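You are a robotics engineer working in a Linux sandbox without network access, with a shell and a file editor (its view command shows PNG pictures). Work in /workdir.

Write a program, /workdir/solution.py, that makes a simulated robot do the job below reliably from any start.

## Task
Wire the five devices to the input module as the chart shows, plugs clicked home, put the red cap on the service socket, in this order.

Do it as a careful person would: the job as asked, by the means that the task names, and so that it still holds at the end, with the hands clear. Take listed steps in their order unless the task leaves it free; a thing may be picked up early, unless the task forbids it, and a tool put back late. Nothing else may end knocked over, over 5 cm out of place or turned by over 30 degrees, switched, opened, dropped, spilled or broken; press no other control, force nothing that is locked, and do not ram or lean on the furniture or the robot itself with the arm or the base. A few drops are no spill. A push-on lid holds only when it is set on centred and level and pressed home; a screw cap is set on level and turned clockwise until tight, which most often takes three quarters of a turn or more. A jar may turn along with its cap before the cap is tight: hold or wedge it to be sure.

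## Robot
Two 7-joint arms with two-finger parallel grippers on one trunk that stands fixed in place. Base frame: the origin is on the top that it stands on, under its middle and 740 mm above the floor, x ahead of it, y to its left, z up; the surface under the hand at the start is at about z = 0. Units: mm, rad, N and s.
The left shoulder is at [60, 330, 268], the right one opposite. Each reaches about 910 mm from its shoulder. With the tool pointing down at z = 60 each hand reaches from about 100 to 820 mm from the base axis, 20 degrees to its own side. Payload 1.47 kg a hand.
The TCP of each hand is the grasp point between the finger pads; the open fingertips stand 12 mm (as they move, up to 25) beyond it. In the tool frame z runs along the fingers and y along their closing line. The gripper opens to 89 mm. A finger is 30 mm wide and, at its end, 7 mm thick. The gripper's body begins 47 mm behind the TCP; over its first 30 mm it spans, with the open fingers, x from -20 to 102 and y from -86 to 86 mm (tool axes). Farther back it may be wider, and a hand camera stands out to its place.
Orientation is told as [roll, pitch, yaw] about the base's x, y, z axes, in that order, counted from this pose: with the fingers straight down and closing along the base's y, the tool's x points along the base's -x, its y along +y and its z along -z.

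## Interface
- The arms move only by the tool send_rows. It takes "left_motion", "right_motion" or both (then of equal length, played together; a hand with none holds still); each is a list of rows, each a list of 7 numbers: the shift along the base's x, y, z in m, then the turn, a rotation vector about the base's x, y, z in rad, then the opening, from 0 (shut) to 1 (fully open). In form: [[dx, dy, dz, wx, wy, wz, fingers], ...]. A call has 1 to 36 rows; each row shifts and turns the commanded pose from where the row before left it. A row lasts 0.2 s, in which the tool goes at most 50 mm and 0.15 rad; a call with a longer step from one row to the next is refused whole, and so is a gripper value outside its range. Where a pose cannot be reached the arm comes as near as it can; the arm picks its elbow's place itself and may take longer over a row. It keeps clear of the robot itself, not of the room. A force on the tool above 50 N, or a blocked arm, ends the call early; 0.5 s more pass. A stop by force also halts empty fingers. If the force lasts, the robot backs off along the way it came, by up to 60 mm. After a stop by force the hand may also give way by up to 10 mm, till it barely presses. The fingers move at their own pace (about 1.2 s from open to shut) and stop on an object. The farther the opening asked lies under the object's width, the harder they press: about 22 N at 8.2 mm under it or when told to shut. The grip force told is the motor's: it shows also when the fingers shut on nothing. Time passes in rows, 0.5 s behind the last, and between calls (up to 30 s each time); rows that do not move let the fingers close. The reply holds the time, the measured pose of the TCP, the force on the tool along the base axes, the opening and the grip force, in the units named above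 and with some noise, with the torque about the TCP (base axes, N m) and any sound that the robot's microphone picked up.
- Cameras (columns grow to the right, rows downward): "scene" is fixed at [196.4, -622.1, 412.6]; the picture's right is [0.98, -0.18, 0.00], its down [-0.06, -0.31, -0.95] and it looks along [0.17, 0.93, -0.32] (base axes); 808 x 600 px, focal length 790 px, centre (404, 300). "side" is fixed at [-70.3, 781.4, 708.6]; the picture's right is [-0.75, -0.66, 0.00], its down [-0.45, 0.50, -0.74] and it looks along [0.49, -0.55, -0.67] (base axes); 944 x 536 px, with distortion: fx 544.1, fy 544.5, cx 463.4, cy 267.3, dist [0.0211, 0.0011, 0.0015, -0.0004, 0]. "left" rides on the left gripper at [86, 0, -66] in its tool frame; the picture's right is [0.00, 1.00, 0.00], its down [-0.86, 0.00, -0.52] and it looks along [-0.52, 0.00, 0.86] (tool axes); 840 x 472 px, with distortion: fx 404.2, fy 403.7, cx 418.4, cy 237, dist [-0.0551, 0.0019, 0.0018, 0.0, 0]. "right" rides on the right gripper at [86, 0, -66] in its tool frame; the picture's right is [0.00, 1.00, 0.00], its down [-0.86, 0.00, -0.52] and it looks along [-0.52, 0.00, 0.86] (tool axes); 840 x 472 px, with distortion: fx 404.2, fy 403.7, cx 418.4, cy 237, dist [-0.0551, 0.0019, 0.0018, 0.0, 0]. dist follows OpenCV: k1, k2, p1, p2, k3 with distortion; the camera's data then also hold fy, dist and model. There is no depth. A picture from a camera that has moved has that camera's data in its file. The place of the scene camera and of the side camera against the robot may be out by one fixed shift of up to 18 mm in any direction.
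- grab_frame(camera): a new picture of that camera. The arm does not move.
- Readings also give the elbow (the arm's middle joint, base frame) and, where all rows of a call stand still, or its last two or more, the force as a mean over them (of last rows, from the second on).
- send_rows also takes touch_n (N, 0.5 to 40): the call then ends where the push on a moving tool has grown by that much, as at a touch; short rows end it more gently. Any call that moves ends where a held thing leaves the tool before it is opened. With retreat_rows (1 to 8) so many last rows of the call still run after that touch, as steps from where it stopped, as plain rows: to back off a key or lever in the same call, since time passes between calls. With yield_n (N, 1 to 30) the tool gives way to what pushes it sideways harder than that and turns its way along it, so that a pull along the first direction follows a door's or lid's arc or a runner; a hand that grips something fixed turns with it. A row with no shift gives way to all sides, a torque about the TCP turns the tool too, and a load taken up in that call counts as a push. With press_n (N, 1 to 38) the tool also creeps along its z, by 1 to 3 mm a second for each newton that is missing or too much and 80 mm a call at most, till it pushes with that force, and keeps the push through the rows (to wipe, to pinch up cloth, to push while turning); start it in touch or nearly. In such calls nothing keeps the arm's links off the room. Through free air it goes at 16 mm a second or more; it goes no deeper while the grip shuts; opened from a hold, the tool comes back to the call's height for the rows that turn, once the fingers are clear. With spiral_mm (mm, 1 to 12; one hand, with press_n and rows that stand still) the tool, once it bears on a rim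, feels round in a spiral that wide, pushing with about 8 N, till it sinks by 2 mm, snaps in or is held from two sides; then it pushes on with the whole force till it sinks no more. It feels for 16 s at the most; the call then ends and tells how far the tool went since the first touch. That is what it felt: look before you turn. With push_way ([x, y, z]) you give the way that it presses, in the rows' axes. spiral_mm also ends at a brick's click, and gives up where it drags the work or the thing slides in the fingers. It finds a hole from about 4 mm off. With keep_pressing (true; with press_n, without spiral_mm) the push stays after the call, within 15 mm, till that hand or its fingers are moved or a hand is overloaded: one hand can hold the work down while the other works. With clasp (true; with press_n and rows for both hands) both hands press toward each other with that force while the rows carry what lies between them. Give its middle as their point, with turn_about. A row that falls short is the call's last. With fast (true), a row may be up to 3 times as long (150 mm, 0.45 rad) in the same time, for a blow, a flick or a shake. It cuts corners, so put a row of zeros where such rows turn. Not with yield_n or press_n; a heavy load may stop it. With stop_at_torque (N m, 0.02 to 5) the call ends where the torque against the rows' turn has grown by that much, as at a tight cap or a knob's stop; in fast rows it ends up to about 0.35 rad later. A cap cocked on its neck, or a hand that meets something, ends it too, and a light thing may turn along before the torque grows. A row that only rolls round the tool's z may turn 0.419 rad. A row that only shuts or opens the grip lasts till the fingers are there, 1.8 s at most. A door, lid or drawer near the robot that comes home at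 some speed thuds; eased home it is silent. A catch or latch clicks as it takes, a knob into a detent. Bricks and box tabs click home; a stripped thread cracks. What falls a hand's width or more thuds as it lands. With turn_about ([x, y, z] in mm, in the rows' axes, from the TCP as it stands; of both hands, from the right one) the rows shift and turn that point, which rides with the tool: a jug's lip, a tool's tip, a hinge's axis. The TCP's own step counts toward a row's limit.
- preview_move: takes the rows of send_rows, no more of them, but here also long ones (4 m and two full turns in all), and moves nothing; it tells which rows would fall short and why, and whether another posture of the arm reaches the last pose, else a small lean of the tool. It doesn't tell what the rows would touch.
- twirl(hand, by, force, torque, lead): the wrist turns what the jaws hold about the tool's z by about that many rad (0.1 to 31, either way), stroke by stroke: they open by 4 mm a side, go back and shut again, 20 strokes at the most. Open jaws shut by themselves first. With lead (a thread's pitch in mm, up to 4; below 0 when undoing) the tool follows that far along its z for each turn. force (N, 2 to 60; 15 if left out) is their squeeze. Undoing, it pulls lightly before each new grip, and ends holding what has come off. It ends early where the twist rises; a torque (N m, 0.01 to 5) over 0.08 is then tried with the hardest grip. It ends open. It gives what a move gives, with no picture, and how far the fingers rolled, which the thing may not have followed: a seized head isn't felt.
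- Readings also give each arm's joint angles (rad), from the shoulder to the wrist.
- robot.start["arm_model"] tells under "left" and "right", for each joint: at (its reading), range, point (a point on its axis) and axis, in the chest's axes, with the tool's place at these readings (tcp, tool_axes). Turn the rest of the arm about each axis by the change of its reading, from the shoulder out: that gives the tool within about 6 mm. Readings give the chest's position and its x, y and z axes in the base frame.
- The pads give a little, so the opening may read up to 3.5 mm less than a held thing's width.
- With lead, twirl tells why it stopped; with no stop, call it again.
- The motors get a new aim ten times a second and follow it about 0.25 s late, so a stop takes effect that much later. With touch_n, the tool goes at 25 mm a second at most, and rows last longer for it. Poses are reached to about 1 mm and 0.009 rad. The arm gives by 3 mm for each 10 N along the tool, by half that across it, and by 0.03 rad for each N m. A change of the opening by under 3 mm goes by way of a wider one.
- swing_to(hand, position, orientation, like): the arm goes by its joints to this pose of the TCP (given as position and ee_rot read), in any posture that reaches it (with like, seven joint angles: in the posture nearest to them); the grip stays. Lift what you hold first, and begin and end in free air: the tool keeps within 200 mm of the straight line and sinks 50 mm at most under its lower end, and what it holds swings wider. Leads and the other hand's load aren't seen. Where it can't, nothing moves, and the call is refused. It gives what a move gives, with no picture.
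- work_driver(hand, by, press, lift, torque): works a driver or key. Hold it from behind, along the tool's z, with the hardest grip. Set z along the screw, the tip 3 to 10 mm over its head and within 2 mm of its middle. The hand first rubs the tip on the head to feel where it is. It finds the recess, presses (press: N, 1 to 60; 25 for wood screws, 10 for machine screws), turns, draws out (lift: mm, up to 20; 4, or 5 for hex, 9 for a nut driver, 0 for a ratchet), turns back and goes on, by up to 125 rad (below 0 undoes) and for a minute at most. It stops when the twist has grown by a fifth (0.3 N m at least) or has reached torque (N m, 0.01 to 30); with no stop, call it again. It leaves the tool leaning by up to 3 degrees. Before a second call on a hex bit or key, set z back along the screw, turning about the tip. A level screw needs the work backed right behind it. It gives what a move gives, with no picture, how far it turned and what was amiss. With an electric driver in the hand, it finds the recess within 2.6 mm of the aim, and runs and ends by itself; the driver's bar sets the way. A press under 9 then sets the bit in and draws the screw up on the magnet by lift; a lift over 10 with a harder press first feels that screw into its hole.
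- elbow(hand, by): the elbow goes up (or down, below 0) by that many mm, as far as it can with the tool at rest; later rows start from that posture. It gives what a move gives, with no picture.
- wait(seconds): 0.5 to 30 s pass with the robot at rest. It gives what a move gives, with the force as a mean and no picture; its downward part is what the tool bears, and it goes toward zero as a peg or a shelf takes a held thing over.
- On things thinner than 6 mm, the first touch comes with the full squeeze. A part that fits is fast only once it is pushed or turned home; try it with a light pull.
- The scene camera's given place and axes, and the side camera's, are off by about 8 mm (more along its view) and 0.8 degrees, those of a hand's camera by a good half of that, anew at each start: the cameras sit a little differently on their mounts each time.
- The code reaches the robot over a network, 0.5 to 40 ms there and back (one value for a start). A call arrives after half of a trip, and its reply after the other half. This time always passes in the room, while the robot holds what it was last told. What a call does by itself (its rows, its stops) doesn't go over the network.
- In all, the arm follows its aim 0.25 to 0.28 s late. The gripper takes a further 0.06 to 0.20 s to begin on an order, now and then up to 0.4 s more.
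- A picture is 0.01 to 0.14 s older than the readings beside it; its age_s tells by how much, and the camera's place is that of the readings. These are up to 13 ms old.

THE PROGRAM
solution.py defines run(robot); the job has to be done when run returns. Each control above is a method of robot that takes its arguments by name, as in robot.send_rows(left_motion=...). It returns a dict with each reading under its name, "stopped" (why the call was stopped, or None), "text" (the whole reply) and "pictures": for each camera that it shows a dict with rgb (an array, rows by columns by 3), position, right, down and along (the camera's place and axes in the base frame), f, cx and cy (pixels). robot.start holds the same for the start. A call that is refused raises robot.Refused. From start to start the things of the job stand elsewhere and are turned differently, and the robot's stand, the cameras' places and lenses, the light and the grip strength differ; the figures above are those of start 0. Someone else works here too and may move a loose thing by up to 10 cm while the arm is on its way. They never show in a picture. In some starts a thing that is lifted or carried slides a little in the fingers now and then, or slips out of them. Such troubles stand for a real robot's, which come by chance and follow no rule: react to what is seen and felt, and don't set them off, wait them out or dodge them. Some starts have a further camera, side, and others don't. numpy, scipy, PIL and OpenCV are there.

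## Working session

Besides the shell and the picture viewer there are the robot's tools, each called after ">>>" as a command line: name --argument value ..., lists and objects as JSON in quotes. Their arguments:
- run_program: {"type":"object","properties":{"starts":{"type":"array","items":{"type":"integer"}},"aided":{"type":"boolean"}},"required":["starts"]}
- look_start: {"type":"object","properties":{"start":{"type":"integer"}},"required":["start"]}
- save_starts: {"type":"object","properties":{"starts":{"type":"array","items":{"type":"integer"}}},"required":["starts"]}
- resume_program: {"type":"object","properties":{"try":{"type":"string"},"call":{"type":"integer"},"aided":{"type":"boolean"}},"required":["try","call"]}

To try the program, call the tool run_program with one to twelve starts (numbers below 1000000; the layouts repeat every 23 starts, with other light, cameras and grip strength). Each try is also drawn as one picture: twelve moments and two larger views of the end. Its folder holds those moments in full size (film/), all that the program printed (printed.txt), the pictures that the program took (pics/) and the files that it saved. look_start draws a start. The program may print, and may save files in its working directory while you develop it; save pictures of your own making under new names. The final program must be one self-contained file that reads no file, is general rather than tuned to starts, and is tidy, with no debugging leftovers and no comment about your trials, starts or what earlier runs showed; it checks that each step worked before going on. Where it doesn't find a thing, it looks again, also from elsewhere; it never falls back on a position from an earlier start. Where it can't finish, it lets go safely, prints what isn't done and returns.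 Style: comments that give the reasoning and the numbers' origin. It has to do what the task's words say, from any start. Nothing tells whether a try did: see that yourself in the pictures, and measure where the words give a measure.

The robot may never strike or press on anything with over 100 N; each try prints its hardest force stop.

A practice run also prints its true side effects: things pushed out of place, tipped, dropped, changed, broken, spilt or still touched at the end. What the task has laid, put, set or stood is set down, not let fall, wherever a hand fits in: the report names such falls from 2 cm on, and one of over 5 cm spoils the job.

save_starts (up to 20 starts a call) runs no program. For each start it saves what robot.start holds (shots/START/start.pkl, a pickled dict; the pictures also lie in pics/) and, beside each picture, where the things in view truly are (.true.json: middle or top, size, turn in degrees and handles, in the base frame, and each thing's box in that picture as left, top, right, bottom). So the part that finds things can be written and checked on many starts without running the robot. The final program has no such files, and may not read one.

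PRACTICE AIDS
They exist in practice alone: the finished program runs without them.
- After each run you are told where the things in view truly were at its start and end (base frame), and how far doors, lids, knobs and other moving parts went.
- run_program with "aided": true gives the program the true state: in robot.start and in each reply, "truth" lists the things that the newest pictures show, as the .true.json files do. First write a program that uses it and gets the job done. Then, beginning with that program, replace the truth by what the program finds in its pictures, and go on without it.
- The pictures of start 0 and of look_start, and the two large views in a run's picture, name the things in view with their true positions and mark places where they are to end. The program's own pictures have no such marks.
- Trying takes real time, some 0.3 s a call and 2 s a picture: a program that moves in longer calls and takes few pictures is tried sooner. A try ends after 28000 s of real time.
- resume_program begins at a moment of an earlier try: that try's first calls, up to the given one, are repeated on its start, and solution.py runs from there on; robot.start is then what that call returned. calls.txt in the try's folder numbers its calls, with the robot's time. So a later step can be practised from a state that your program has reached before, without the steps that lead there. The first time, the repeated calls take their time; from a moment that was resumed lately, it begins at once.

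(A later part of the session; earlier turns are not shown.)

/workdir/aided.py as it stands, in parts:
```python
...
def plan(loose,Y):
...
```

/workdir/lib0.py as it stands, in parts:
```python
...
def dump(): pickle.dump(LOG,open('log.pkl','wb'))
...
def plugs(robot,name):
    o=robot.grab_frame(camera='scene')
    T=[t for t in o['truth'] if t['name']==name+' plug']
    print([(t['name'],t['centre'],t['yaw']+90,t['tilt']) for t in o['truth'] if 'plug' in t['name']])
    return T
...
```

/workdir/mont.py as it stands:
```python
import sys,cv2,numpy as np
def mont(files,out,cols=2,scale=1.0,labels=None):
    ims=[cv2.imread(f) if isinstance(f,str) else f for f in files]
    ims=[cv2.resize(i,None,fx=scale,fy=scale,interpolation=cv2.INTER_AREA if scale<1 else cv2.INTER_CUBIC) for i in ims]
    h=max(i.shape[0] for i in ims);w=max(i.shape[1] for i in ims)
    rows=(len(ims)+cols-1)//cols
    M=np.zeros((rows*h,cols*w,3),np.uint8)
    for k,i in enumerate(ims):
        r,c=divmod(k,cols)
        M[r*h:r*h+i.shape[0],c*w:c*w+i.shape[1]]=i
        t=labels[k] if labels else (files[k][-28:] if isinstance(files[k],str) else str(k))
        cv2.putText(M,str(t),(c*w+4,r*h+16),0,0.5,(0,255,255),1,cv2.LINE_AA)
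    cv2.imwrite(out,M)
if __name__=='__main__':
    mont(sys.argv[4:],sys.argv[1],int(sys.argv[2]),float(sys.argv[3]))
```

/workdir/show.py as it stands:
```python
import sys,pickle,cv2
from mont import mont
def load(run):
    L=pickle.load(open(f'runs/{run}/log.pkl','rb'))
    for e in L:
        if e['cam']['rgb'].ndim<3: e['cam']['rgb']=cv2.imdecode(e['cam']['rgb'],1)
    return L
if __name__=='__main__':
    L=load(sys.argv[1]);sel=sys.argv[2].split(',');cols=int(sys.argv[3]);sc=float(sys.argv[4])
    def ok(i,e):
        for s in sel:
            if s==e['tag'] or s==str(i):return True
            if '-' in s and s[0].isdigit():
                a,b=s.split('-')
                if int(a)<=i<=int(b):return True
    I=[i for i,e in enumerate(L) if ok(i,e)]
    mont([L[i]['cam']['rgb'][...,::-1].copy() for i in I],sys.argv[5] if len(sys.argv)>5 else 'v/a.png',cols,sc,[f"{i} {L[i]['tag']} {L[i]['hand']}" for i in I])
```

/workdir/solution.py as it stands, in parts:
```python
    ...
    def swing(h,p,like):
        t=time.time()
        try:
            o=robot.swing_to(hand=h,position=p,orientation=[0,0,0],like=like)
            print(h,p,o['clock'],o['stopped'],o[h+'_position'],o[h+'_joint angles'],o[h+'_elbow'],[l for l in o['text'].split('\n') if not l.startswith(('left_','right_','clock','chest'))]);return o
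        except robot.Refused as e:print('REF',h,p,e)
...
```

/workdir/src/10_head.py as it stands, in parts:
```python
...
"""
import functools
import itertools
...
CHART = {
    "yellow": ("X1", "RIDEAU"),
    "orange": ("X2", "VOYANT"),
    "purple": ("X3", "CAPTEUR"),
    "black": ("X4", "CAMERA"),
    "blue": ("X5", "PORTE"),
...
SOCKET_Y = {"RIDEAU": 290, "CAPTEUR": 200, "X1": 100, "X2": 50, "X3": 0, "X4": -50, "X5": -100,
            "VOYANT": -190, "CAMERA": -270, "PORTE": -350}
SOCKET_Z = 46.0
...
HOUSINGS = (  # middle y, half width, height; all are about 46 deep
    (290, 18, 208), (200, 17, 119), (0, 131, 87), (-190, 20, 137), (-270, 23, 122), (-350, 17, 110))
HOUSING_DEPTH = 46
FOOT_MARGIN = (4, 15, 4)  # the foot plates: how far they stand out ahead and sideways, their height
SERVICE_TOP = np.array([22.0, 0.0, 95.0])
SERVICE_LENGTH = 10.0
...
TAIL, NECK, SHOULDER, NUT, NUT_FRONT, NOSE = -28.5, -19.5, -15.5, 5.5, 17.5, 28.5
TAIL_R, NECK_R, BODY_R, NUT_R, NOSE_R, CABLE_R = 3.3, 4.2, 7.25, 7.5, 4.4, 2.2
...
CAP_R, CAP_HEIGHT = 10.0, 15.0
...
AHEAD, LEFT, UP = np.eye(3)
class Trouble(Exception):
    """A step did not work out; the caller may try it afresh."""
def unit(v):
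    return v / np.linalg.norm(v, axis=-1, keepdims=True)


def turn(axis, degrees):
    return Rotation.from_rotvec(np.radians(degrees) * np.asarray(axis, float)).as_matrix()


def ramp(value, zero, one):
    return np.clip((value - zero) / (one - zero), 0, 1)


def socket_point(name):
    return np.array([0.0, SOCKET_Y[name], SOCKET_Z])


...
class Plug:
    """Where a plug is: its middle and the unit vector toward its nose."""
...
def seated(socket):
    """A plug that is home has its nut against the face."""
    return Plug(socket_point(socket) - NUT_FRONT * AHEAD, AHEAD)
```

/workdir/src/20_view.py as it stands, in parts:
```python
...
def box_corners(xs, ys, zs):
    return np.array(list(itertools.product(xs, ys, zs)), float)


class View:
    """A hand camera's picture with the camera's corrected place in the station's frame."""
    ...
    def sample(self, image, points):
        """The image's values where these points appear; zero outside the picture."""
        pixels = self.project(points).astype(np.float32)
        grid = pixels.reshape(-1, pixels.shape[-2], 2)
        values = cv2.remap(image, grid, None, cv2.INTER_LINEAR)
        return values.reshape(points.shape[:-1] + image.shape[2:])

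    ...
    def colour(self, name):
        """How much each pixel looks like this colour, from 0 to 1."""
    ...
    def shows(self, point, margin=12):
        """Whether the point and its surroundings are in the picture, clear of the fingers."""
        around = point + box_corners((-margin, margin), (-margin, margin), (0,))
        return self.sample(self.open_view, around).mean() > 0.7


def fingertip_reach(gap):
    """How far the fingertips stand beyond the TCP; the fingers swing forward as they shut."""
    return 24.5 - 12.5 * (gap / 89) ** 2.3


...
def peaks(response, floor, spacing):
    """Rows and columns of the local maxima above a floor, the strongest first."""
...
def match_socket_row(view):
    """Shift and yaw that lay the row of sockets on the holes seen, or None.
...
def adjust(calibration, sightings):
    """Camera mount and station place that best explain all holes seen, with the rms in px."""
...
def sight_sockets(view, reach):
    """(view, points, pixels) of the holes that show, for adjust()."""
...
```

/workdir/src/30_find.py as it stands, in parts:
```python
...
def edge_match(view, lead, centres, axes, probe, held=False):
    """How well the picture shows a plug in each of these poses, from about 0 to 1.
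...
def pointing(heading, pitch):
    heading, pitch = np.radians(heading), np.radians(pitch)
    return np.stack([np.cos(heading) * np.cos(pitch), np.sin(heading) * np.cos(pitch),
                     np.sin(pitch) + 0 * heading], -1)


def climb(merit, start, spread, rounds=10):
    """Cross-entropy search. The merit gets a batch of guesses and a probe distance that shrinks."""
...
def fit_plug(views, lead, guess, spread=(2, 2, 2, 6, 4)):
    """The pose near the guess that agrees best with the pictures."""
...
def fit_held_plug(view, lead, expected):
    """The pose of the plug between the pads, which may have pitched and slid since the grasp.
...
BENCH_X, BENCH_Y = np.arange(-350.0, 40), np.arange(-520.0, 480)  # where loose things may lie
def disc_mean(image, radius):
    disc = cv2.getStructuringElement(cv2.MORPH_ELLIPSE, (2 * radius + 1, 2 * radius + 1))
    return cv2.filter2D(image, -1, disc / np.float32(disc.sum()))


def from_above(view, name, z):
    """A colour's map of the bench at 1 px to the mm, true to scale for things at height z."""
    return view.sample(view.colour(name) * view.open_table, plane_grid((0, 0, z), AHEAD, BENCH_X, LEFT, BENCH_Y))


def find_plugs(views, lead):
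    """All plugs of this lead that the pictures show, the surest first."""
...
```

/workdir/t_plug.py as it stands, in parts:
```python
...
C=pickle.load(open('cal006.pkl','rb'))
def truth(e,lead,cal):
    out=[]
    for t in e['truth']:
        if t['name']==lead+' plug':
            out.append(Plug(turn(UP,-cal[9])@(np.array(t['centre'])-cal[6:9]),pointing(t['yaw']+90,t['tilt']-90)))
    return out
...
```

View /workdir/v/a.png

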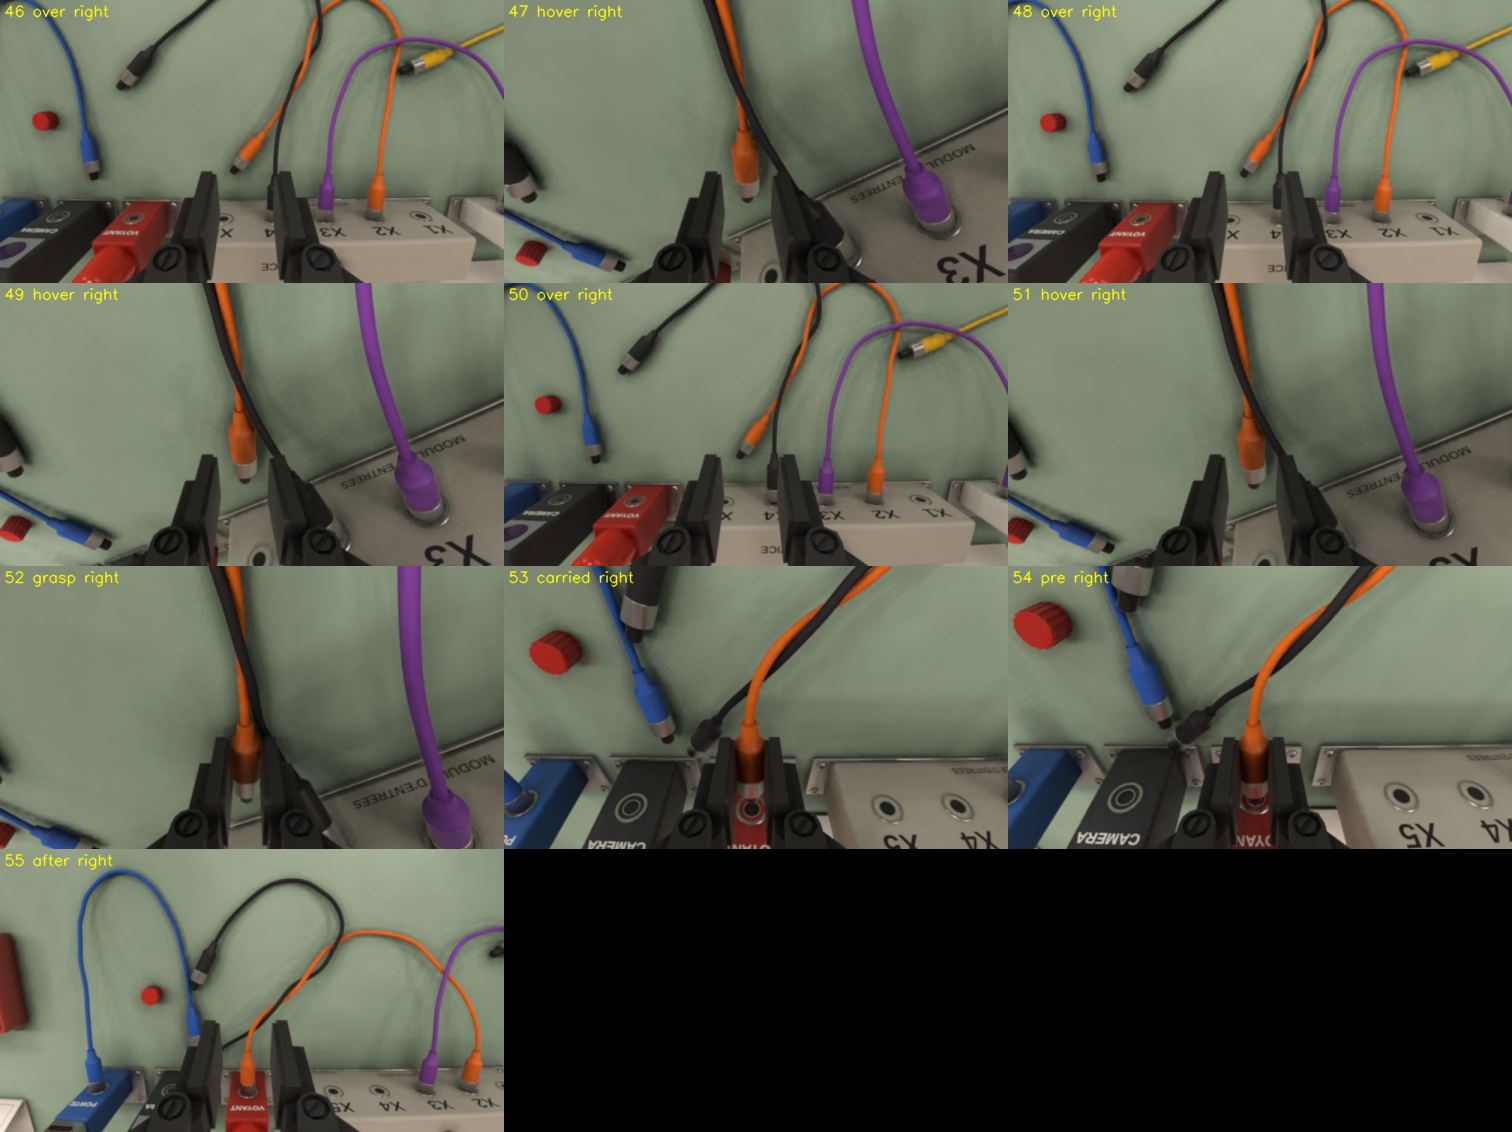

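```bash
cd /workdir && cat >> src/30_find.py <<'EOF'
def seating(views, lead, socket):
    """How far the plug stands out of its socket: inf if it is not there, None if that is hidden."""
    home = seated(socket)
    seeing = [view for view in views if view.shows(home.at(-8), 10)]
    if not seeing:
        return None
    out, sag, side = np.array(list(itertools.product(np.arange(-3, 12, 0.5), range(-3, 16, 3), (-6, -3, 0, 3, 6)))).T
    axes = pointing(side, sag)
    centres = socket_point(socket) - (NUT_FRONT + out[:, None]) * axes
    match = np.mean([edge_match(view, lead, centres, axes, 1.2) for view in seeing], 0)
    return out[match.argmax()] if match.max() > 0.3 else np.inf


def find_stacking(views):
    """Pairs (upper, lower) of leads that cross: the upper one fills a gap in the lower one."""
    def stroke(length, degrees):
        kernel = np.zeros((length, length), np.uint8)
        half = length // 2
        end = (half * pointing(degrees, 0)[:2]).round().astype(int)
        return cv2.line(kernel, (half - end).tolist(), (half + end).tolist(), 1)

    hides = dict.fromkeys(itertools.permutations(CHART, 2), 0)
    for view in views:
        masks = {lead: (from_above(view, lead, 5) > 0.4).astype(np.uint8) for lead in CHART}
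        for lower, mask in masks.items():
            bridged = np.zeros_like(mask)
            for degrees in range(0, 180, 12):
                along = cv2.morphologyEx(mask, cv2.MORPH_OPEN, stroke(15, degrees))
                bridged |= cv2.morphologyEx(along, cv2.MORPH_CLOSE, stroke(35, degrees))
            gaps = bridged > cv2.dilate(mask, np.ones((3, 3), np.uint8))
            for upper in set(CHART) - {lower}:
                hides[upper, lower] += int(masks[upper][gaps].sum())
    # A cable that crosses another hides at least 20 square mm of it.
    return {(a, b) for (a, b), area in hides.items() if area > max(15, hides[b, a])}


def clutter(views, leads, points):
    """How sure it is that one of these leads passes through each point: all views must agree."""
    open_to = np.array([view.sample(view.open_table, points) for view in views])
    shown = [np.array([view.sample(view.colour(lead), points) for view in views]) for lead in leads]
    return np.max([np.maximum(colour, 1 - open_to).min(0) for colour in shown], 0) * open_to.max(0)


# ---------------------------------------------------------------- the cap

def cap_corners(centre, axis=UP):
    angles = np.radians(np.arange(0, 360, 10))[:, None]
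    first = unit(np.cross(axis, (0.3, 0.5, 0.8)))
    ring = CAP_R * (np.cos(angles) * first + np.sin(angles) * np.cross(axis, first))
    return centre + np.concatenate([ring + way * CAP_HEIGHT / 2 * axis for way in (-1, 1)])


def cap_match(view, centres, axes, probe):
    """How well the red in the picture ends on the outline of a cap in each of these poses."""
    toward = unit(view.eye - centres)
    first = unit(np.cross(toward, (0.9, 0.1, -0.4)))
    angles = np.radians(np.arange(0, 360, 12))[:, None]
    outward = np.cos(angles) * first[:, None] + np.sin(angles) * np.cross(toward, first)[:, None]
    along = (outward * axes[:, None]).sum(2, keepdims=True)
    # In each direction the outline is made by the cylinder's point that lies farthest out.
    points = (centres[:, None] + CAP_HEIGHT / 2 * np.clip(20 * along, -1, 1) * axes[:, None]
              + CAP_R * unit(outward - 0.999 * along * axes[:, None]))
    inside, outside = (view.sample(view.colour("red"), points + way * probe * outward) for way in (-1, 1))
    return (inside - outside).mean(1)


def fit_cap(views, guess):
    """The place near the guess where an upright cap agrees best with the pictures."""
    def match(centres, probe):
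        return np.mean([cap_match(view, centres, np.tile(UP, (len(centres), 1)), probe) for view in views], 0)

    centre = climb(lambda centres, probe: match(centres, probe) - 0.01 * np.abs(centres[:, 2] - guess[2]), guess, (2, 2, 1))
    return Plug(centre, UP, match(centre[None], 1.3)[0])


def find_cap(views):
    """The cap on the bench, or None: a red spot with no more red around it, unlike the tray."""
    caps = []
    for view in views:
        red = from_above(view, "red", CAP_HEIGHT / 2)
        for row, column in peaks(disc_mean(red, 9) - disc_mean(red, 26), 0.45, 15)[:4]:
            spot = np.array([BENCH_X[row], BENCH_Y[column], CAP_HEIGHT / 2])
            caps.append(fit_cap([other for other in views if other.shows(spot)] or [view], spot))
    return max((cap for cap in caps if cap.score > 0.4), key=lambda cap: cap.score, default=None)


EOF
cat > src/40_plan.py <<'EOF'
# ---------------------------------------------------------------- the order of the plugs
#
# The leads are light and stiff, and a seated plug pops out when some 5 N bear on its tail. So the
# order matters: a wired cable hangs over what lies before its socket, a lead that is lifted drags
# the one on top of it, and a plug carried over the lead on top of its own twists the two together.
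# Where no order avoids that, a plug is first staged: laid down before its own socket.

LYING, STAGED, WIRED = range(3)
LANE_X = -85.0  # plugs travel sideways with their middle here, the nose 10 mm behind wired tails


def staged(socket):
    return Plug(np.array([-80.0, SOCKET_Y[socket], NUT_R]), AHEAD)


def lead_course(first, second):
    """The lead from nose to nose, seen from above: a Bezier curve as long as the cable."""
    t = np.linspace(0, 1, 48)[:, None]
    handles = np.arange(10.0, 300, 5)[:, None, None]
    a, b = first.at(TAIL), second.at(TAIL)
    curves = ((1 - t) ** 3 * a + 3 * (1 - t) ** 2 * t * (a - handles * first.axis)
              + 3 * (1 - t) * t ** 2 * (b - handles * second.axis) + t ** 3 * b)
    lengths = np.linalg.norm(np.diff(curves, axis=1), axis=2).sum(1)
    body = np.array([[NOSE], [14], [0], [-14]])
    return np.vstack([first.at(body), curves[np.abs(lengths - CABLE_LENGTH).argmin()], second.at(body[::-1])])[:, :2]


def crossings(line, other):
    """Where along a polyline, from 0 to 1, another one crosses it."""
    line, other = line @ (1, 1j), other @ (1, 1j)
    side = lambda a, b: ((b[None] - a[:-1, None]) * np.diff(a).conj()[:, None]).imag > 0
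    first, second = side(line, other), side(other, line)
    crossed = (first[:, 1:] != first[:, :-1]) & (second[:, 1:] != second[:, :-1]).T
    return np.nonzero(crossed)[0] / (len(line) - 1)


def finger_cost(plug, course, wired):
    """How badly another lead, with these ends wired, is in the way of fingers that take this plug."""
    offset = course - plug.at(-6)[:2]
    along = unit(plug.axis[:2])
    # The open fingers cover 34 x 44 mm of the table; at the height of a socket they are wider.
    inside = np.minimum(17 - np.abs(offset @ along), 22 - np.abs(offset @ (-along[1], along[0])))
    run = np.concatenate([[0], np.cumsum(np.linalg.norm(np.diff(course, axis=0), axis=1))])
    from_end = np.array([run, run[-1] - run])
    on_plug, from_socket = from_end.min(0) < 50, np.where(np.array(wired)[:, None], from_end, np.inf).min(0)
    inside += np.where(on_plug, NUT_R, CABLE_R) + 8 * ramp(from_socket, 110, 60)
    weight = 3 + 5 * ramp(from_socket, 230, 130) + 8 * ramp(from_socket, 90, 60)
    return (weight * ramp(inside, -10, 8) ** 2).max()


def carry_path(start, goal):
    return np.array([start.centre[:2], (LANE_X, start.centre[1]), (LANE_X, goal.centre[1]), goal.centre[:2]])


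def plan_moves(plugs, wired, stacking):
    """For each move (socket, STAGED or WIRED) that can come next, the least cost of the whole job.

    plugs gives for every socket the plug meant for it. This is dynamic programming over the
    3^10 states of the ten plugs. The costs rank the risks: 1.5 for handling a plug once more,
    about 3 for disturbing a loose lead, 8 and more for bearing on a wired one.
    """
    sockets = [socket for pair in CHART.values() for socket in pair]
    leads = list(CHART)
    poses = [(plugs[socket], staged(socket), seated(socket)) for socket in sockets]
    pairs = list(itertools.product(range(3), repeat=2))
    courses = [{(a, b): lead_course(poses[2 * k][a], poses[2 * k + 1][b]) for a, b in pairs} for k in range(5)]

    @functools.cache
    def crossed(k, own, j, other):
        return crossings(courses[k][own], courses[j][other])

    @functools.cache
    def in_the_way(end, state, j, other):
        return finger_cost(poses[end][state], courses[j][other], [mode == WIRED for mode in other])

    def move_cost(end, start, goal):
        k, which = divmod(end, 2)
        total = np.full((1,) * 10, 1.5 * (goal == STAGED), np.float32)
        path = carry_path(poses[end][start], poses[end][goal])
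        for j in set(range(5)) - {k}:
            table = np.zeros((3, 3, 3), np.float32)
            for other in pairs:
                passes = len(crossings(path, courses[j][other])) > 0
                fingers = in_the_way(end, start, j, other) + (goal == STAGED) * in_the_way(end, goal, j, other)
                for mate in range(3):
                    before, after = (crossed(k, (mate, state) if which else (state, mate), j, other) for state in (start, goal))
                    over = passes or len(after) > len(before)
                    cost = fingers + 1.5 * over
                    if (leads[j], leads[k]) in stacking and len(before):
                        nearness = (before if which else 1 - before).max()
                        cost += 4 * over + 3 * nearness ** 2 * (other != (WIRED, WIRED))
                    table[(mate, *other)] = cost
            axes = (end ^ 1, 2 * j, 2 * j + 1)
            total = total + table.transpose(np.argsort(axes)).reshape([3 if axis in axes else 1 for axis in range(10)])
        return total

    moves = {(end, start, goal): move_cost(end, start, goal) for end in range(10) if sockets[end] not in wired
             for start, goal in itertools.combinations(range(3), 2)}
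    where = lambda end, state: (slice(None),) * end + (slice(state, state + 1),)
    remaining = np.full((3,) * 10, np.inf, np.float32)
    remaining[(WIRED,) * 10] = 0
    for _ in range(20):  # no plan has more moves
        for (end, start, goal), cost in moves.items():
            here = remaining[where(end, start)]
            np.minimum(here, cost + remaining[where(end, goal)], out=here)
    now = [WIRED if socket in wired else LYING for socket in sockets]
    at = lambda end, state: (*now[:end], state, *now[end + 1:])
    return {(sockets[end], goal): float(cost[at(end, 0)] + remaining[at(end, goal)])
            for (end, start, goal), cost in moves.items() if start == LYING}


EOF
cat > t_plan.py <<'EOF'
import glob,sys,pickle,time,json
exec(''.join(open(f).read() for f in sorted(glob.glob('src/[1234]*.py'))))
def layout(s):
    T={}
    for f in glob.glob(f'shots/{s}/pics/*.true.json'):
        J=json.load(open(f));J=J if isinstance(J,list) else J.get('things',J)
        for t in J:T[t['name'],tuple(t['centre'])]=t
    Y=[k[1][1] for k in T if 'service' in k[0]][0];P={};Z={}
    for lead,ss in CHART.items():
        ps=sorted([Plug(np.array(k[1])-[430,Y,0],pointing(t['yaw']+90,0)) for k,t in T.items() if k[0]==lead+' plug'],key=lambda p:p.centre[1])
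        P.update(zip(sorted(ss,key=SOCKET_Y.get),ps));Z[lead]=[k[1][2] for k in T if k[0]==lead+' lead'][0]
    return P,Z
N={s:l[:2]+('L' if SOCKET_Y[s]==max(SOCKET_Y[q] for q in ss) else 'R') for l,ss in CHART.items() for s in ss}
for s in range(23):
    P,Z=layout(s);st={(a,b) for a in Z for b in Z if Z[a]>Z[b] and len(crossings(lead_course(*[P[q] for q in CHART[a]]),lead_course(*[P[q] for q in CHART[b]])))};w=set();out=[];t=time.time()
    s0=[a[:2]+'>'+b[:2] for a,b in st]
    for k in range(16):
        if len(w)==10:break
        m=plan_moves(P,w,st);(so,g)=min(m,key=m.get);out.append(('*' if g==STAGED else '')+N[so]+f'{m[so,g]:.0f}')
        P[so]=staged(so) if g==STAGED else seated(so)
        if g==WIRED:w.add(so)
    print(s,s0,' '.join(out),f'{(time.time()-t)/k:.2f}s')
EOF
python3 t_plan.py
cat > t_st.py <<'EOF'
from t_plug import *
for r in ('006_start0','006_start1','006_start10','006_start17'):
    L=load(r);V=lambda i:View(L[i]['cam'],L[i]['opening'],C[r,L[i]['hand']])
    t=time.time();print(r,find_stacking([V(i) for i in (4,9,10)]),round(time.time()-t,2),find_cap([V(i) for i in (0,4)]))
    out=[]
    for i,e in enumerate(L):
        if e['tag'] in('after','end') and r[-2:] in('t1','10'):
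            v=V(i)
            for lead,ss in CHART.items():
                for s in ss:
                    o=seating([v],lead,s);tr=any(np.linalg.norm(t.centre-seated(s).centre)<4.5 for t in truth(e,lead,C[r,e['hand']]))
                    if o is not None and (tr or o<np.inf):out.append(f"{i}{s[:3]}{'' if tr else '!'}:{o}")
    print(' '.join(out))
EOF
python3 t_st.py
```

```text
0 ['or>pu'] yeL9 blL9 blL9 blR9 blR9 orR7 puR4 orL2 yeR2 puL0 0.53s
1 ['or>pu'] yeL10 blL10 blL10 blR10 blR10 orR8 puR4 orL2 yeR2 puL0 0.51s
2 ['or>pu'] yeL10 blL10 orR10 puL8 puR8 blR6 orL6 yeR6 blL5 blR0 0.54s
3 ['bl>bl'] yeL14 *blR14 orR10 blR9 blL9 orL8 puR8 yeR6 puL4 blL4 blR0 0.58s
4 ['or>pu'] yeL9 orR9 puL8 yeR8 orL6 puR6 blL6 *blL5 blR0 blL0 blR0 0.50s
5 [] yeL10 orL10 *orR10 puR6 yeR5 puL3 blL3 blL3 blR0 orR0 blR0 0.57s
6 ['or>pu'] yeL10 blR10 orR10 puL9 yeR8 orL6 puR5 blL5 blL3 blR0 0.54s
7 [] yeR10 yeL9 orR9 puL7 blL7 orL6 puR6 blL3 blR0 blR0 0.55s
8 ['bl>or'] yeL16 blR16 orR16 blL14 blL11 *puR11 yeR5 orL4 puR1 puL0 blR0 0.53s
9 [] yeL9 *blR9 orR8 blL6 orL6 puR6 yeR5 puL3 blL3 blR0 blR0 0.52s
10 ['pu>ye', 'bl>or'] *blR18 orL12 *puR12 yeR9 puR6 orR6 puL4 yeL4 blL4 blL4 blR0 blR0 0.44s
11 [] yeL13 orL13 orR13 puR11 yeR9 puL8 blL8 blL8 blR5 blR0 0.48s
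12 ['ye>pu'] yeL21 puL21 yeR20 *puR20 orL14 puR11 *orR11 blL6 blL6 blR3 orR0 blR0 0.51s
13 ['bl>or'] yeR18 puL16 yeL15 blR15 blR15 blL14 orR14 blL9 *puR9 orL3 puR0 0.36s
14 [] yeL9 orR9 puL8 blL8 orL7 puR7 yeR4 blL3 blR0 blR0 0.51s
15 ['ye>pu'] yeL12 *orL12 orR9 puR7 yeR4 puL4 blL4 blL4 blR1 orL0 blR0 0.54s
16 ['bl>bl', 'pu>ye'] orL17 *orR17 blR11 blL11 blL11 blR8 orR5 puR5 yeL0 puL0 yeR0 0.51s
17 ['pu>ye', 'bl>or'] blR24 blR24 *blL21 orR16 blL10 blL10 *orL10 puR5 yeL1 orL1 puL1 yeR0 0.51s
18 ['pu>or'] yeR11 yeL11 orL11 puR10 orR10 puL8 blL6 blL6 blR3 blR0 0.43s
19 ['pu>or'] yeL15 puL15 yeR15 blR12 orR12 orL11 puR8 blL8 blL8 blR0 0.51s
20 [] yeL11 orL11 *orR11 puR8 yeR6 puL5 blL4 blL4 blR0 orR0 blR0 0.49s
21 ['pu>or'] yeR11 puL11 yeL9 orR9 *orL8 puR4 blL4 blL3 blR0 blR0 orL0 0.40s
22 ['or>pu'] yeR12 yeL12 *blR12 orR6 puL5 orL3 puR3 blL3 blL3 blR0 blR0 0.40s
006_start0 set() 1.86 Plug(centre=array([ -25.9, -426.4,    4.1]), axis=array([0., 0., 1.]), score=np.float32(0.7249516))

006_start1 {('orange', 'purple')} 1.97 Plug(centre=array([ -16.2, -448.3,    5.3]), axis=array([0., 0., 1.]), score=np.float32(0.8092586))
15X4:-3.0 21X4:-2.0 21CAM:-3.0 27X3:-3.0 33X2:-3.0 33X4:-0.5 39X1:-3.0 39X3:-2.0 39X4:-1.5 45POR:1.0 51X2:-1.5 51VOY:0.5 51X3:-2.0 51X4:-1.0 51POR:1.0 61X1:2.0 61RID:-3.0 61X2:-0.5 69X1:2.5 69X2:-1.5 69X3:-2.5 69CAM:2.0 69POR:-1.0 75X1:2.5 75X2:-1.5 75X3:2.0 75CAM:2.0 75POR:-1.5 81X1:3.0 81X2:-1.5 81X3:0.0 81CAM:2.0 81X5!:5.0 82VOY:0.0 82X3:1.5 82X4:-1.5 82CAM:0.0 82X5!:6.0 82POR:0.0 83RID:0.0 83X2:-2.5 83X3:0.0 83X4:-0.5 83CAM:2.0 83X5!:6.0 83POR:-0.5
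006_start10 {('orange', 'black'), ('black', 'purple'), ('purple', 'yellow')} 1.64 Plug(centre=array([ -92.1, -298.7,    4.6]), axis=array([0., 0., 1.]), score=np.float32(0.68459564))
15X2:-2.5 21X2:-2.0 21CAP:0.5 27X3:-3.0 27CAP:-2.0 33RID:0.0 33X2:0.0 39POR:0.5 45X2:-0.5 45CAP:-2.0 45X4:-3.0 55X2:0.5 55VOY:0.0 55X3:-2.0 55POR:-2.0 61X2:0.0 61VOY:1.0 61CAP:0.5 61X4:-3.0 67X2:-2.5 67X3:-2.5 67X5:-3.0 67POR:0.5 76X3:-1.0 76X4:-2.0 76X5:0.0 76POR:-0.5 77RID:-0.5 77X2:-3.0 77X3:0.0 77CAP:-1.5 77X4:-0.5 77X5:-2.0 77POR:-2.0
006_start17 {('black', 'blue')} 1.91 Plug(centre=array([-213.1, -394.1,   -6.3]), axis=array([0., 0., 1.]), score=np.float32(0.77313805))
```

```bash
cd /workdir && wc -l src/*.py && sed -n '/^def pointing/,/^def seating/p' src/30_find.py
```

```text
   99 src/10_head.py
  244 src/20_view.py
  236 src/30_find.py
  111 src/40_plan.py
  690 total
def pointing(heading, pitch):
    heading, pitch = np.radians(heading), np.radians(pitch)
    return np.stack([np.cos(heading) * np.cos(pitch), np.sin(heading) * np.cos(pitch),
                     np.sin(pitch) + 0 * heading], -1)


def climb(merit, start, spread, rounds=10):
    """Cross-entropy search. The merit gets a batch of guesses and a probe distance that shrinks."""
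    random = np.random.default_rng(0)
    best, scatter = np.array(start, float), np.diag(np.square(spread))
    for probe in np.geomspace(2.0, 0.6, rounds):
        guesses = random.multivariate_normal(best, scatter, 200, method="eigh")
        elite = guesses[np.argsort(merit(guesses, probe))[-20:]]
        scatter = 0.3 * scatter + 0.7 * (elite - best).T @ (elite - best) / len(elite)
        best = elite.mean(0)
    return best


def lying_misfit(centres, axes):
    """A plug cannot sink into the table, and mostly it lies flat on it."""
    lowest = centres[:, 2] - NUT_R + np.minimum(NUT_FRONT * axes[:, 2], SHOULDER * axes[:, 2])
    return 0.02 * np.maximum(-lowest - 0.5, 0) + 0.004 * np.minimum(np.abs(lowest), 5) + 0.4 * np.minimum(np.abs(axes[:, 2]), 0.08)


def fit_plug(views, lead, guess, spread=(2, 2, 2, 6, 4)):
    """The pose near the guess that agrees best with the pictures."""
    def match(poses, probe):
        axes = pointing(poses[:, 3], poses[:, 4])
        return np.mean([edge_match(view, lead, poses[:, :3], axes, probe) for view in views], 0)

    def merit(poses, probe):
        return match(poses, probe) - lying_misfit(poses[:, :3], pointing(poses[:, 3], poses[:, 4]))

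    pose = climb(merit, [*guess.centre, guess.heading, guess.pitch], spread)
    return Plug(pose[:3], pointing(*pose[3:]), match(pose[None], 1.3)[0])


def fit_held_plug(view, lead, expected):
    """The pose of the plug between the pads, which may have pitched and slid since the grasp.

    The pads fix its side and heading. One picture tells little of its distance from the camera,
    so of the poses that look alike the one that has slid least is taken.
    """
    across = view.tool_axes[:, 1]
    up = np.cross(expected.axis, across) * np.sign(np.cross(expected.axis, across)[2])
    frame = np.array([expected.axis, across, up])

    def poses(changes):
        return expected.centre + changes[:, :3] @ frame, pointing(changes[:, 3], changes[:, 4]) @ frame

    def merit(changes, probe):
        slide = np.sqrt(1 + changes[:, 0] ** 2 + 4 * changes[:, 2] ** 2)
        return edge_match(view, lead, *poses(changes), probe, held=True) - 0.004 * slide

    starts = [(ahead, 0, 0, 0, pitch) for ahead in (-6, 0, 6) for pitch in (-12, 0, 12)]
    found = np.array([climb(merit, start, (2.5, 0.6, 1.5, 1, 5)) for start in starts])
    centre, axis = poses(found[[merit(found, 0.8).argmax()]])
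    return Plug(centre[0], axis[0], edge_match(view, lead, centre, axis, 1.0, held=True)[0])


BENCH_X, BENCH_Y = np.arange(-350.0, 40), np.arange(-520.0, 480)  # where loose things may lie


def disc_mean(image, radius):
    disc = cv2.getStructuringElement(cv2.MORPH_ELLIPSE, (2 * radius + 1, 2 * radius + 1))
    return cv2.filter2D(image, -1, disc / np.float32(disc.sum()))


def from_above(view, name, z):
    """A colour's map of the bench at 1 px to the mm, true to scale for things at height z."""
    return view.sample(view.colour(name) * view.open_table, plane_grid((0, 0, z), AHEAD, BENCH_X, LEFT, BENCH_Y))


def find_plugs(views, lead):
    """All plugs of this lead that the pictures show, the surest first."""
    plugs = []
    for view in views:
        # A disc of 11 mm fits into a plug's body, while a cable fills only half of it.
        for row, column in peaks(disc_mean(from_above(view, lead, 10), 5), 0.62, 9)[:6]:
            spot = np.array([BENCH_X[row], BENCH_Y[column], 10])
            if any(np.linalg.norm(view.slide_to_height(spot, p.centre[2]) - p.at(-5)) < 12 for p in plugs):
                continue
            seeing = [other for other in views if other.shows(spot)] or [view]
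            heights = (7.5, 12, 18, 25, 33, 42) if len(seeing) > 1 else (7.5,)
            z, heading, s = np.array(list(itertools.product(heights, range(0, 360, 10), (-10, -7, -4, -1)))).T
            axes = pointing(heading, 0)
            centres = view.slide_to_height(spot, z[:, None]) - s[:, None] * axes
            match = np.mean([edge_match(other, lead, centres, axes, 2.5) for other in seeing], 0)
            k = np.argmax(match - lying_misfit(centres, axes))
            if match[k] > 0.2:
                plug = fit_plug(seeing, lead, Plug(centres[k], axes[k]))
                if plug.score > 0.3:
                    plugs.append(plug)
    plugs.sort(key=lambda plug: -plug.score)
    return [plug for k, plug in enumerate(plugs)
            if all(np.linalg.norm(plug.centre - surer.centre) > 15 for surer in plugs[:k])]


def seating(views, lead, socket):
```

```bash
cd /workdir && python3 - <<'EOF'
from t_plug import *
for r in ('006_start1','006_start10'):
    L=load(r)
    for h in('left','right'):
        for tag in ('over','carried','grasp'):
            D=[];W=[]
            for e in L:
                if e['hand']==h and e['tag']==tag:
                    v=View(e['cam'],20,np.zeros(10));D.append(e['R'].T@(v.tcp-e['p']));W.append(Rotation.from_matrix(e['R'].T@v.tool_axes).as_rotvec(degrees=True))
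            print(r,h,tag,np.round(np.mean(D,0),2).tolist(),np.round(np.std(D,0),2).tolist(),np.round(np.mean(W,0),2).tolist(),np.round(np.std(W,0),2).tolist())
EOF
cat > src/50_hand.py <<'EOF'
# ---------------------------------------------------------------- the hands

FULL_GAP = 88.7
TOOL_DOWN = np.diag([-1.0, 1.0, -1.0])  # the tool's axes where its orientation reads zero
TRAVEL_Z = 175.0  # before the station nothing but the arms is nearly this high

# The last joint cannot pass the place where the hand heads the way of the forearm. So an arm has
# two postures, with the elbow outside or inside the hand, and changes between them by a swing.
# Each has: joint angles (the same for both arms), a resting place and the span of y that it serves
# well, both in the base frame with y counted toward the arm's own side.
POSTURES = {
    "inward": ((1.05, -0.78, -0.36, 2.34, -0.25, 1.54, -2.35), (330, 380, 330), (-130, 380)),
    "outward": ((-0.95, -0.66, 0.16, 2.31, 0.1, 1.48, 2.32), (280, 520, 330), (330, 620)),
}


@dataclass
class Pose:
    """The TCP and the tool's axes, as columns."""
    tcp: np.ndarray
    axes: np.ndarray

    def moved(self, shift):
        return Pose(self.tcp + shift, self.axes)

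    def at_height(self, z):
        return self.moved((z - self.tcp[2]) * UP)

    def to_tool(self, thing):
        return Plug((thing.centre - self.tcp) @ self.axes, thing.axis @ self.axes)

    def from_tool(self, thing):
        return Plug(self.tcp + self.axes @ thing.centre, self.axes @ thing.axis)


def aim(x, y, z, tilt=0, heading=0, roll=0):
    """A pose with the camera behind the fingers; with a tilt these point ahead as well as down."""
    return Pose(np.array([x, y, z], float), turn(UP, heading) @ turn(AHEAD, roll) @ turn(LEFT, -tilt) @ TOOL_DOWN)


def heard(reply, sound):
    return any(line.startswith("heard") and sound in line for line in reply["text"].splitlines())


class Hand:
    """One arm with its gripper and camera, addressed in the station's frame."""

    def __init__(self, robot, name):
        self.robot, self.name = robot, name
        self.side = 1 if name == "left" else -1
        self.reply = robot.start
        self.gap = FULL_GAP
        self.calibration = np.zeros(10)

    def reading(self, what):
        return np.array(self.reply[f"{self.name}_{what}"], float)

    @property
    def to_base(self):
        return turn(UP, self.calibration[9])

    def from_base(self, pose):
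        return Pose((pose.tcp - self.calibration[6:9]) @ self.to_base, self.to_base.T @ pose.axes)

    @property
    def pose(self):
        axes = Rotation.from_euler("xyz", self.reading("ee_rot")).as_matrix() @ TOOL_DOWN
        return self.from_base(Pose(self.reading("position"), axes))

    @property
    def force(self):
        return self.reading("wrist_force") @ self.to_base

    @property
    def posture(self):
        return "inward" if self.reading("joint angles")[6] < 0 else "outward"

    def own_side(self, y):
        """A y of the station as the distance from the robot's middle toward this arm's side."""
        return self.side * (y + self.calibration[7])

    def rows(self, way, step, swing):
        """Rows from the measured pose through the way's poses; so errors do not add up."""
        rows, here = [], self.pose
        for there in way:
            shift = self.to_base @ (there.tcp - here.tcp)
            spin = self.to_base @ Rotation.from_matrix(there.axes @ here.axes.T).as_rotvec()
            count = int(max(np.linalg.norm(shift) / step, np.linalg.norm(spin) / swing)) + 1
            rows += [[*(shift / count / 1000).tolist(), *(spin / count).tolist(), self.gap / FULL_GAP]] * count
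            here = there
        return rows

    def reaches(self, *way):
        preview = self.robot.preview_move(**{f"{self.name}_motion": self.rows(way, 1000, 4)})
        return "fall short" not in preview["text"]

    def move(self, *way, gap=None, step=45, settle=2, **feel):
        """Go through these poses, then stand still for some rows. Only a touch may end it early."""
        if gap is not None:
            self.gap = gap
        rows = self.rows(way, step, 0.14) + [[0] * 6 + [self.gap / FULL_GAP]] * settle
        for first in range(0, len(rows), 36):
            self.reply = self.robot.send_rows(**{f"{self.name}_motion": rows[first:first + 36]}, **feel)
            stopped = self.reply["stopped"]
            if stopped and feel and "passed its limit" not in stopped and "left the tool" not in stopped:
                break
            if stopped:
                raise Trouble(stopped)
        if way and "out of reach" in self.reply["text"] and np.linalg.norm(self.pose.tcp - way[-1].tcp) > 4:
            raise Trouble(f"the {self.name} arm fell short")
        return self.reply

    def travel(self, goal, **options):
        """Go to a pose by way of the travelling height."""
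        here = self.pose
        if np.linalg.norm(goal.tcp[:2] - here.tcp[:2]) < 40:
            return self.move(goal, **options)
        way = [pose.at_height(TRAVEL_Z) for pose in (here, goal) if pose.tcp[2] < TRAVEL_Z - 10]
        return self.move(*way, goal, **options)

    def resting_place(self, posture):
        x, y, z = POSTURES[posture][1]
        return aim(x, self.side * y, z)

    def park(self):
        place = self.from_base(self.resting_place(self.posture))
        if np.linalg.norm(self.pose.tcp - place.tcp) > 20:
            self.travel(place, settle=0)

    def take_posture(self, posture):
        if self.posture != posture:
            self.park()
            self.reply = self.robot.swing_to(hand=self.name, position=self.resting_place(posture).tcp.tolist(),
                                             orientation=[0, 0, 0], like=list(POSTURES[posture][0]))

    def look(self):
        picture = self.robot.grab_frame(camera=self.name)["pictures"][self.name]
        return View(picture, float(self.reading("opening")), self.calibration)

    def look_down(self, x, ys, z=TRAVEL_Z, tilt=-18):
        """Pictures of the bench from above these places, or from as near as the posture allows."""
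        low, high = POSTURES[self.posture][2]
        own = self.own_side(np.array(ys, float))
        # Closer than 300 mm ahead of the base the wrist meets its own shoulder, and nearer than
        # 75 mm to the faces the gripper's back would stand over the tallest device.
        x = np.clip(x, -130, -75)
        ys = np.array(ys) + self.side * (max(low - 70 - own.min(), 0) + min(high + 50 - own.max(), 0))
        views = []
        for y in sorted(ys, key=lambda y: abs(y - self.pose.tcp[1])):
            self.travel(aim(x, y, z, tilt), gap=LOOKING_GAP)
            views.append(self.look())
        return views

    def calibrate(self, station):
        """Find the sockets, given a rough place of the station, and fit the camera's mount to them.

        Turning and tilting the hand between the pictures tells the mount's errors from the station's.
        """
        self.calibration[6:10] = station
        middle = self.side * np.clip(self.own_side(self.side * 60), -30, 170) - station[1]
        for x, aside, z in ((-160, 0, 200), (-150, -110, 220), (-150, 110, 220), (-130, -220, 260)):
            self.travel(aim(x, middle + self.side * aside, z, 22), gap=0)
            view = self.look()
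            row = match_socket_row(view)
            if row:
                break
        else:
            raise Trouble(f"the {self.name} camera does not find the sockets")
        self.calibration[6:9] += self.to_base @ row[0]
        self.calibration[9] += row[1]
        view.place(self.calibration)
        sightings = [sight_sockets(view, 12)]
        self.calibration, _ = adjust(self.calibration, sightings)
        middle = self.side * np.clip(self.own_side(self.side * 40), -30, 190) - self.calibration[7]
        for x, aside, z, *angles in ((-115, -60, 115, 30, 25, 0), (-115, 60, 115, 30, -25, 0),
                                     (-85, 25, 90, 22, 0, 0), (-80, -25, TRAVEL_Z, -10, 0, 12 * self.side)):
            pose = aim(x, middle + aside, z, *angles)
            if self.reaches(pose):
                self.move(pose)
                sightings.append(sight_sockets(self.look(), 12 if len(sightings) < 3 else 6))
                self.calibration, error = adjust(self.calibration, sightings)
        if sum(len(points) for _, points, _ in sightings) < 15 or error > 0.8:
            raise Trouble(f"the {self.name} camera could not be calibrated")


LOOKING_GAP = 24.0


EOF
cat > src/60_grasp.py <<'EOF'
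# ---------------------------------------------------------------- grasps and the room they need

def box_points(xs, ys, zs, spacing):
    """Points that fill a box, its corners among them."""
    return box_corners(*(np.linspace(a, b, int(abs(b - a) / spacing) + 2) for a, b in (xs, ys, zs)))


@functools.cache
def finger_points(gap):
    """The fingers in the tool's frame, as the side camera shows them: tips, pads and links."""
    tip, inner = fingertip_reach(gap), gap / 2
    parts = (((0, 7), (0, 12)), ((0, 11), (12, 33)), ((0, 24), (36, 55)), ((0, 41), (60, 80)))
    return np.concatenate([box_points((-15, 15), side * (inner + np.array(out)), tip - np.array(back), 8)
                           for side in (-1, 1) for out, back in parts])


# Behind the fingers: the gripper's body, the motor on its back and the camera on its front.
BODY_POINTS = np.concatenate([box_points((-25, 25), (-50, 50), (-130, -47), 20),
                              box_points((-56, -25), (-25, 25), (-130, -78), 15),
                              box_points((25, 102), (-35, 35), (-105, -64), 20)])


def obstacles(wired):
    """Lower and upper corners of the boxes round the housings, their feet and the wired plugs."""
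    ahead, aside, height = FOOT_MARGIN
    boxes = [((0, y - half, -50), (HOUSING_DEPTH, y + half, top)) for y, half, top in HOUSINGS]
    boxes += [((-ahead, y - half - aside, -50), (HOUSING_DEPTH, y + half + aside, height)) for y, half, _ in HOUSINGS]
    for socket in wired:
        home = seated(socket)
        boxes.append((home.at(SHOULDER - 2) - (0, NUT_R, NUT_R), home.at(NUT_FRONT) + (0, NUT_R, NUT_R)))
        boxes.append((home.at(TAIL - 6) - (0, NECK_R, NECK_R), home.centre + (0, NECK_R, NECK_R)))
    return np.array(boxes, float).transpose(1, 0, 2)


def clearance(pose, gap, boxes, lifts=(0,)):
    """The least distance from the gripper, also lifted by so much, to the boxes; below 0 inside one."""
    points = pose.tcp + np.concatenate([finger_points(gap), BODY_POINTS]) @ pose.axes.T
    points = np.concatenate([points + lift * UP for lift in lifts])
    points = points[points[:, 0] > -75, None]
    return np.maximum(boxes[0] - points, points - boxes[1]).max(2).min(initial=20)


def holding(grip, place, roll=0):
    """The pose that brings a plug, held at grip in the tool's frame, to this place."""
    across = unit(np.cross(grip.axis, UP))
    in_tool = np.array([grip.axis, across, np.cross(grip.axis, across)])
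    axes = turn(UP, place.heading) @ turn(LEFT, -place.pitch) @ turn(AHEAD, roll) @ in_tool
    return Pose(place.centre - axes @ grip.centre, axes)


def plugging_pose(grip, socket, wired):
    """(pose, roll) with the plug home, or None. The hand rolls round the plug to pass a tall device."""
    boxes = obstacles(wired - {socket})
    for roll in (0, -15, -30, -38, 15, 30):
        pose = holding(grip, seated(socket), roll)
        if clearance(pose, OPEN_GAP, boxes, (0, 25)) > 3:
            return pose, roll
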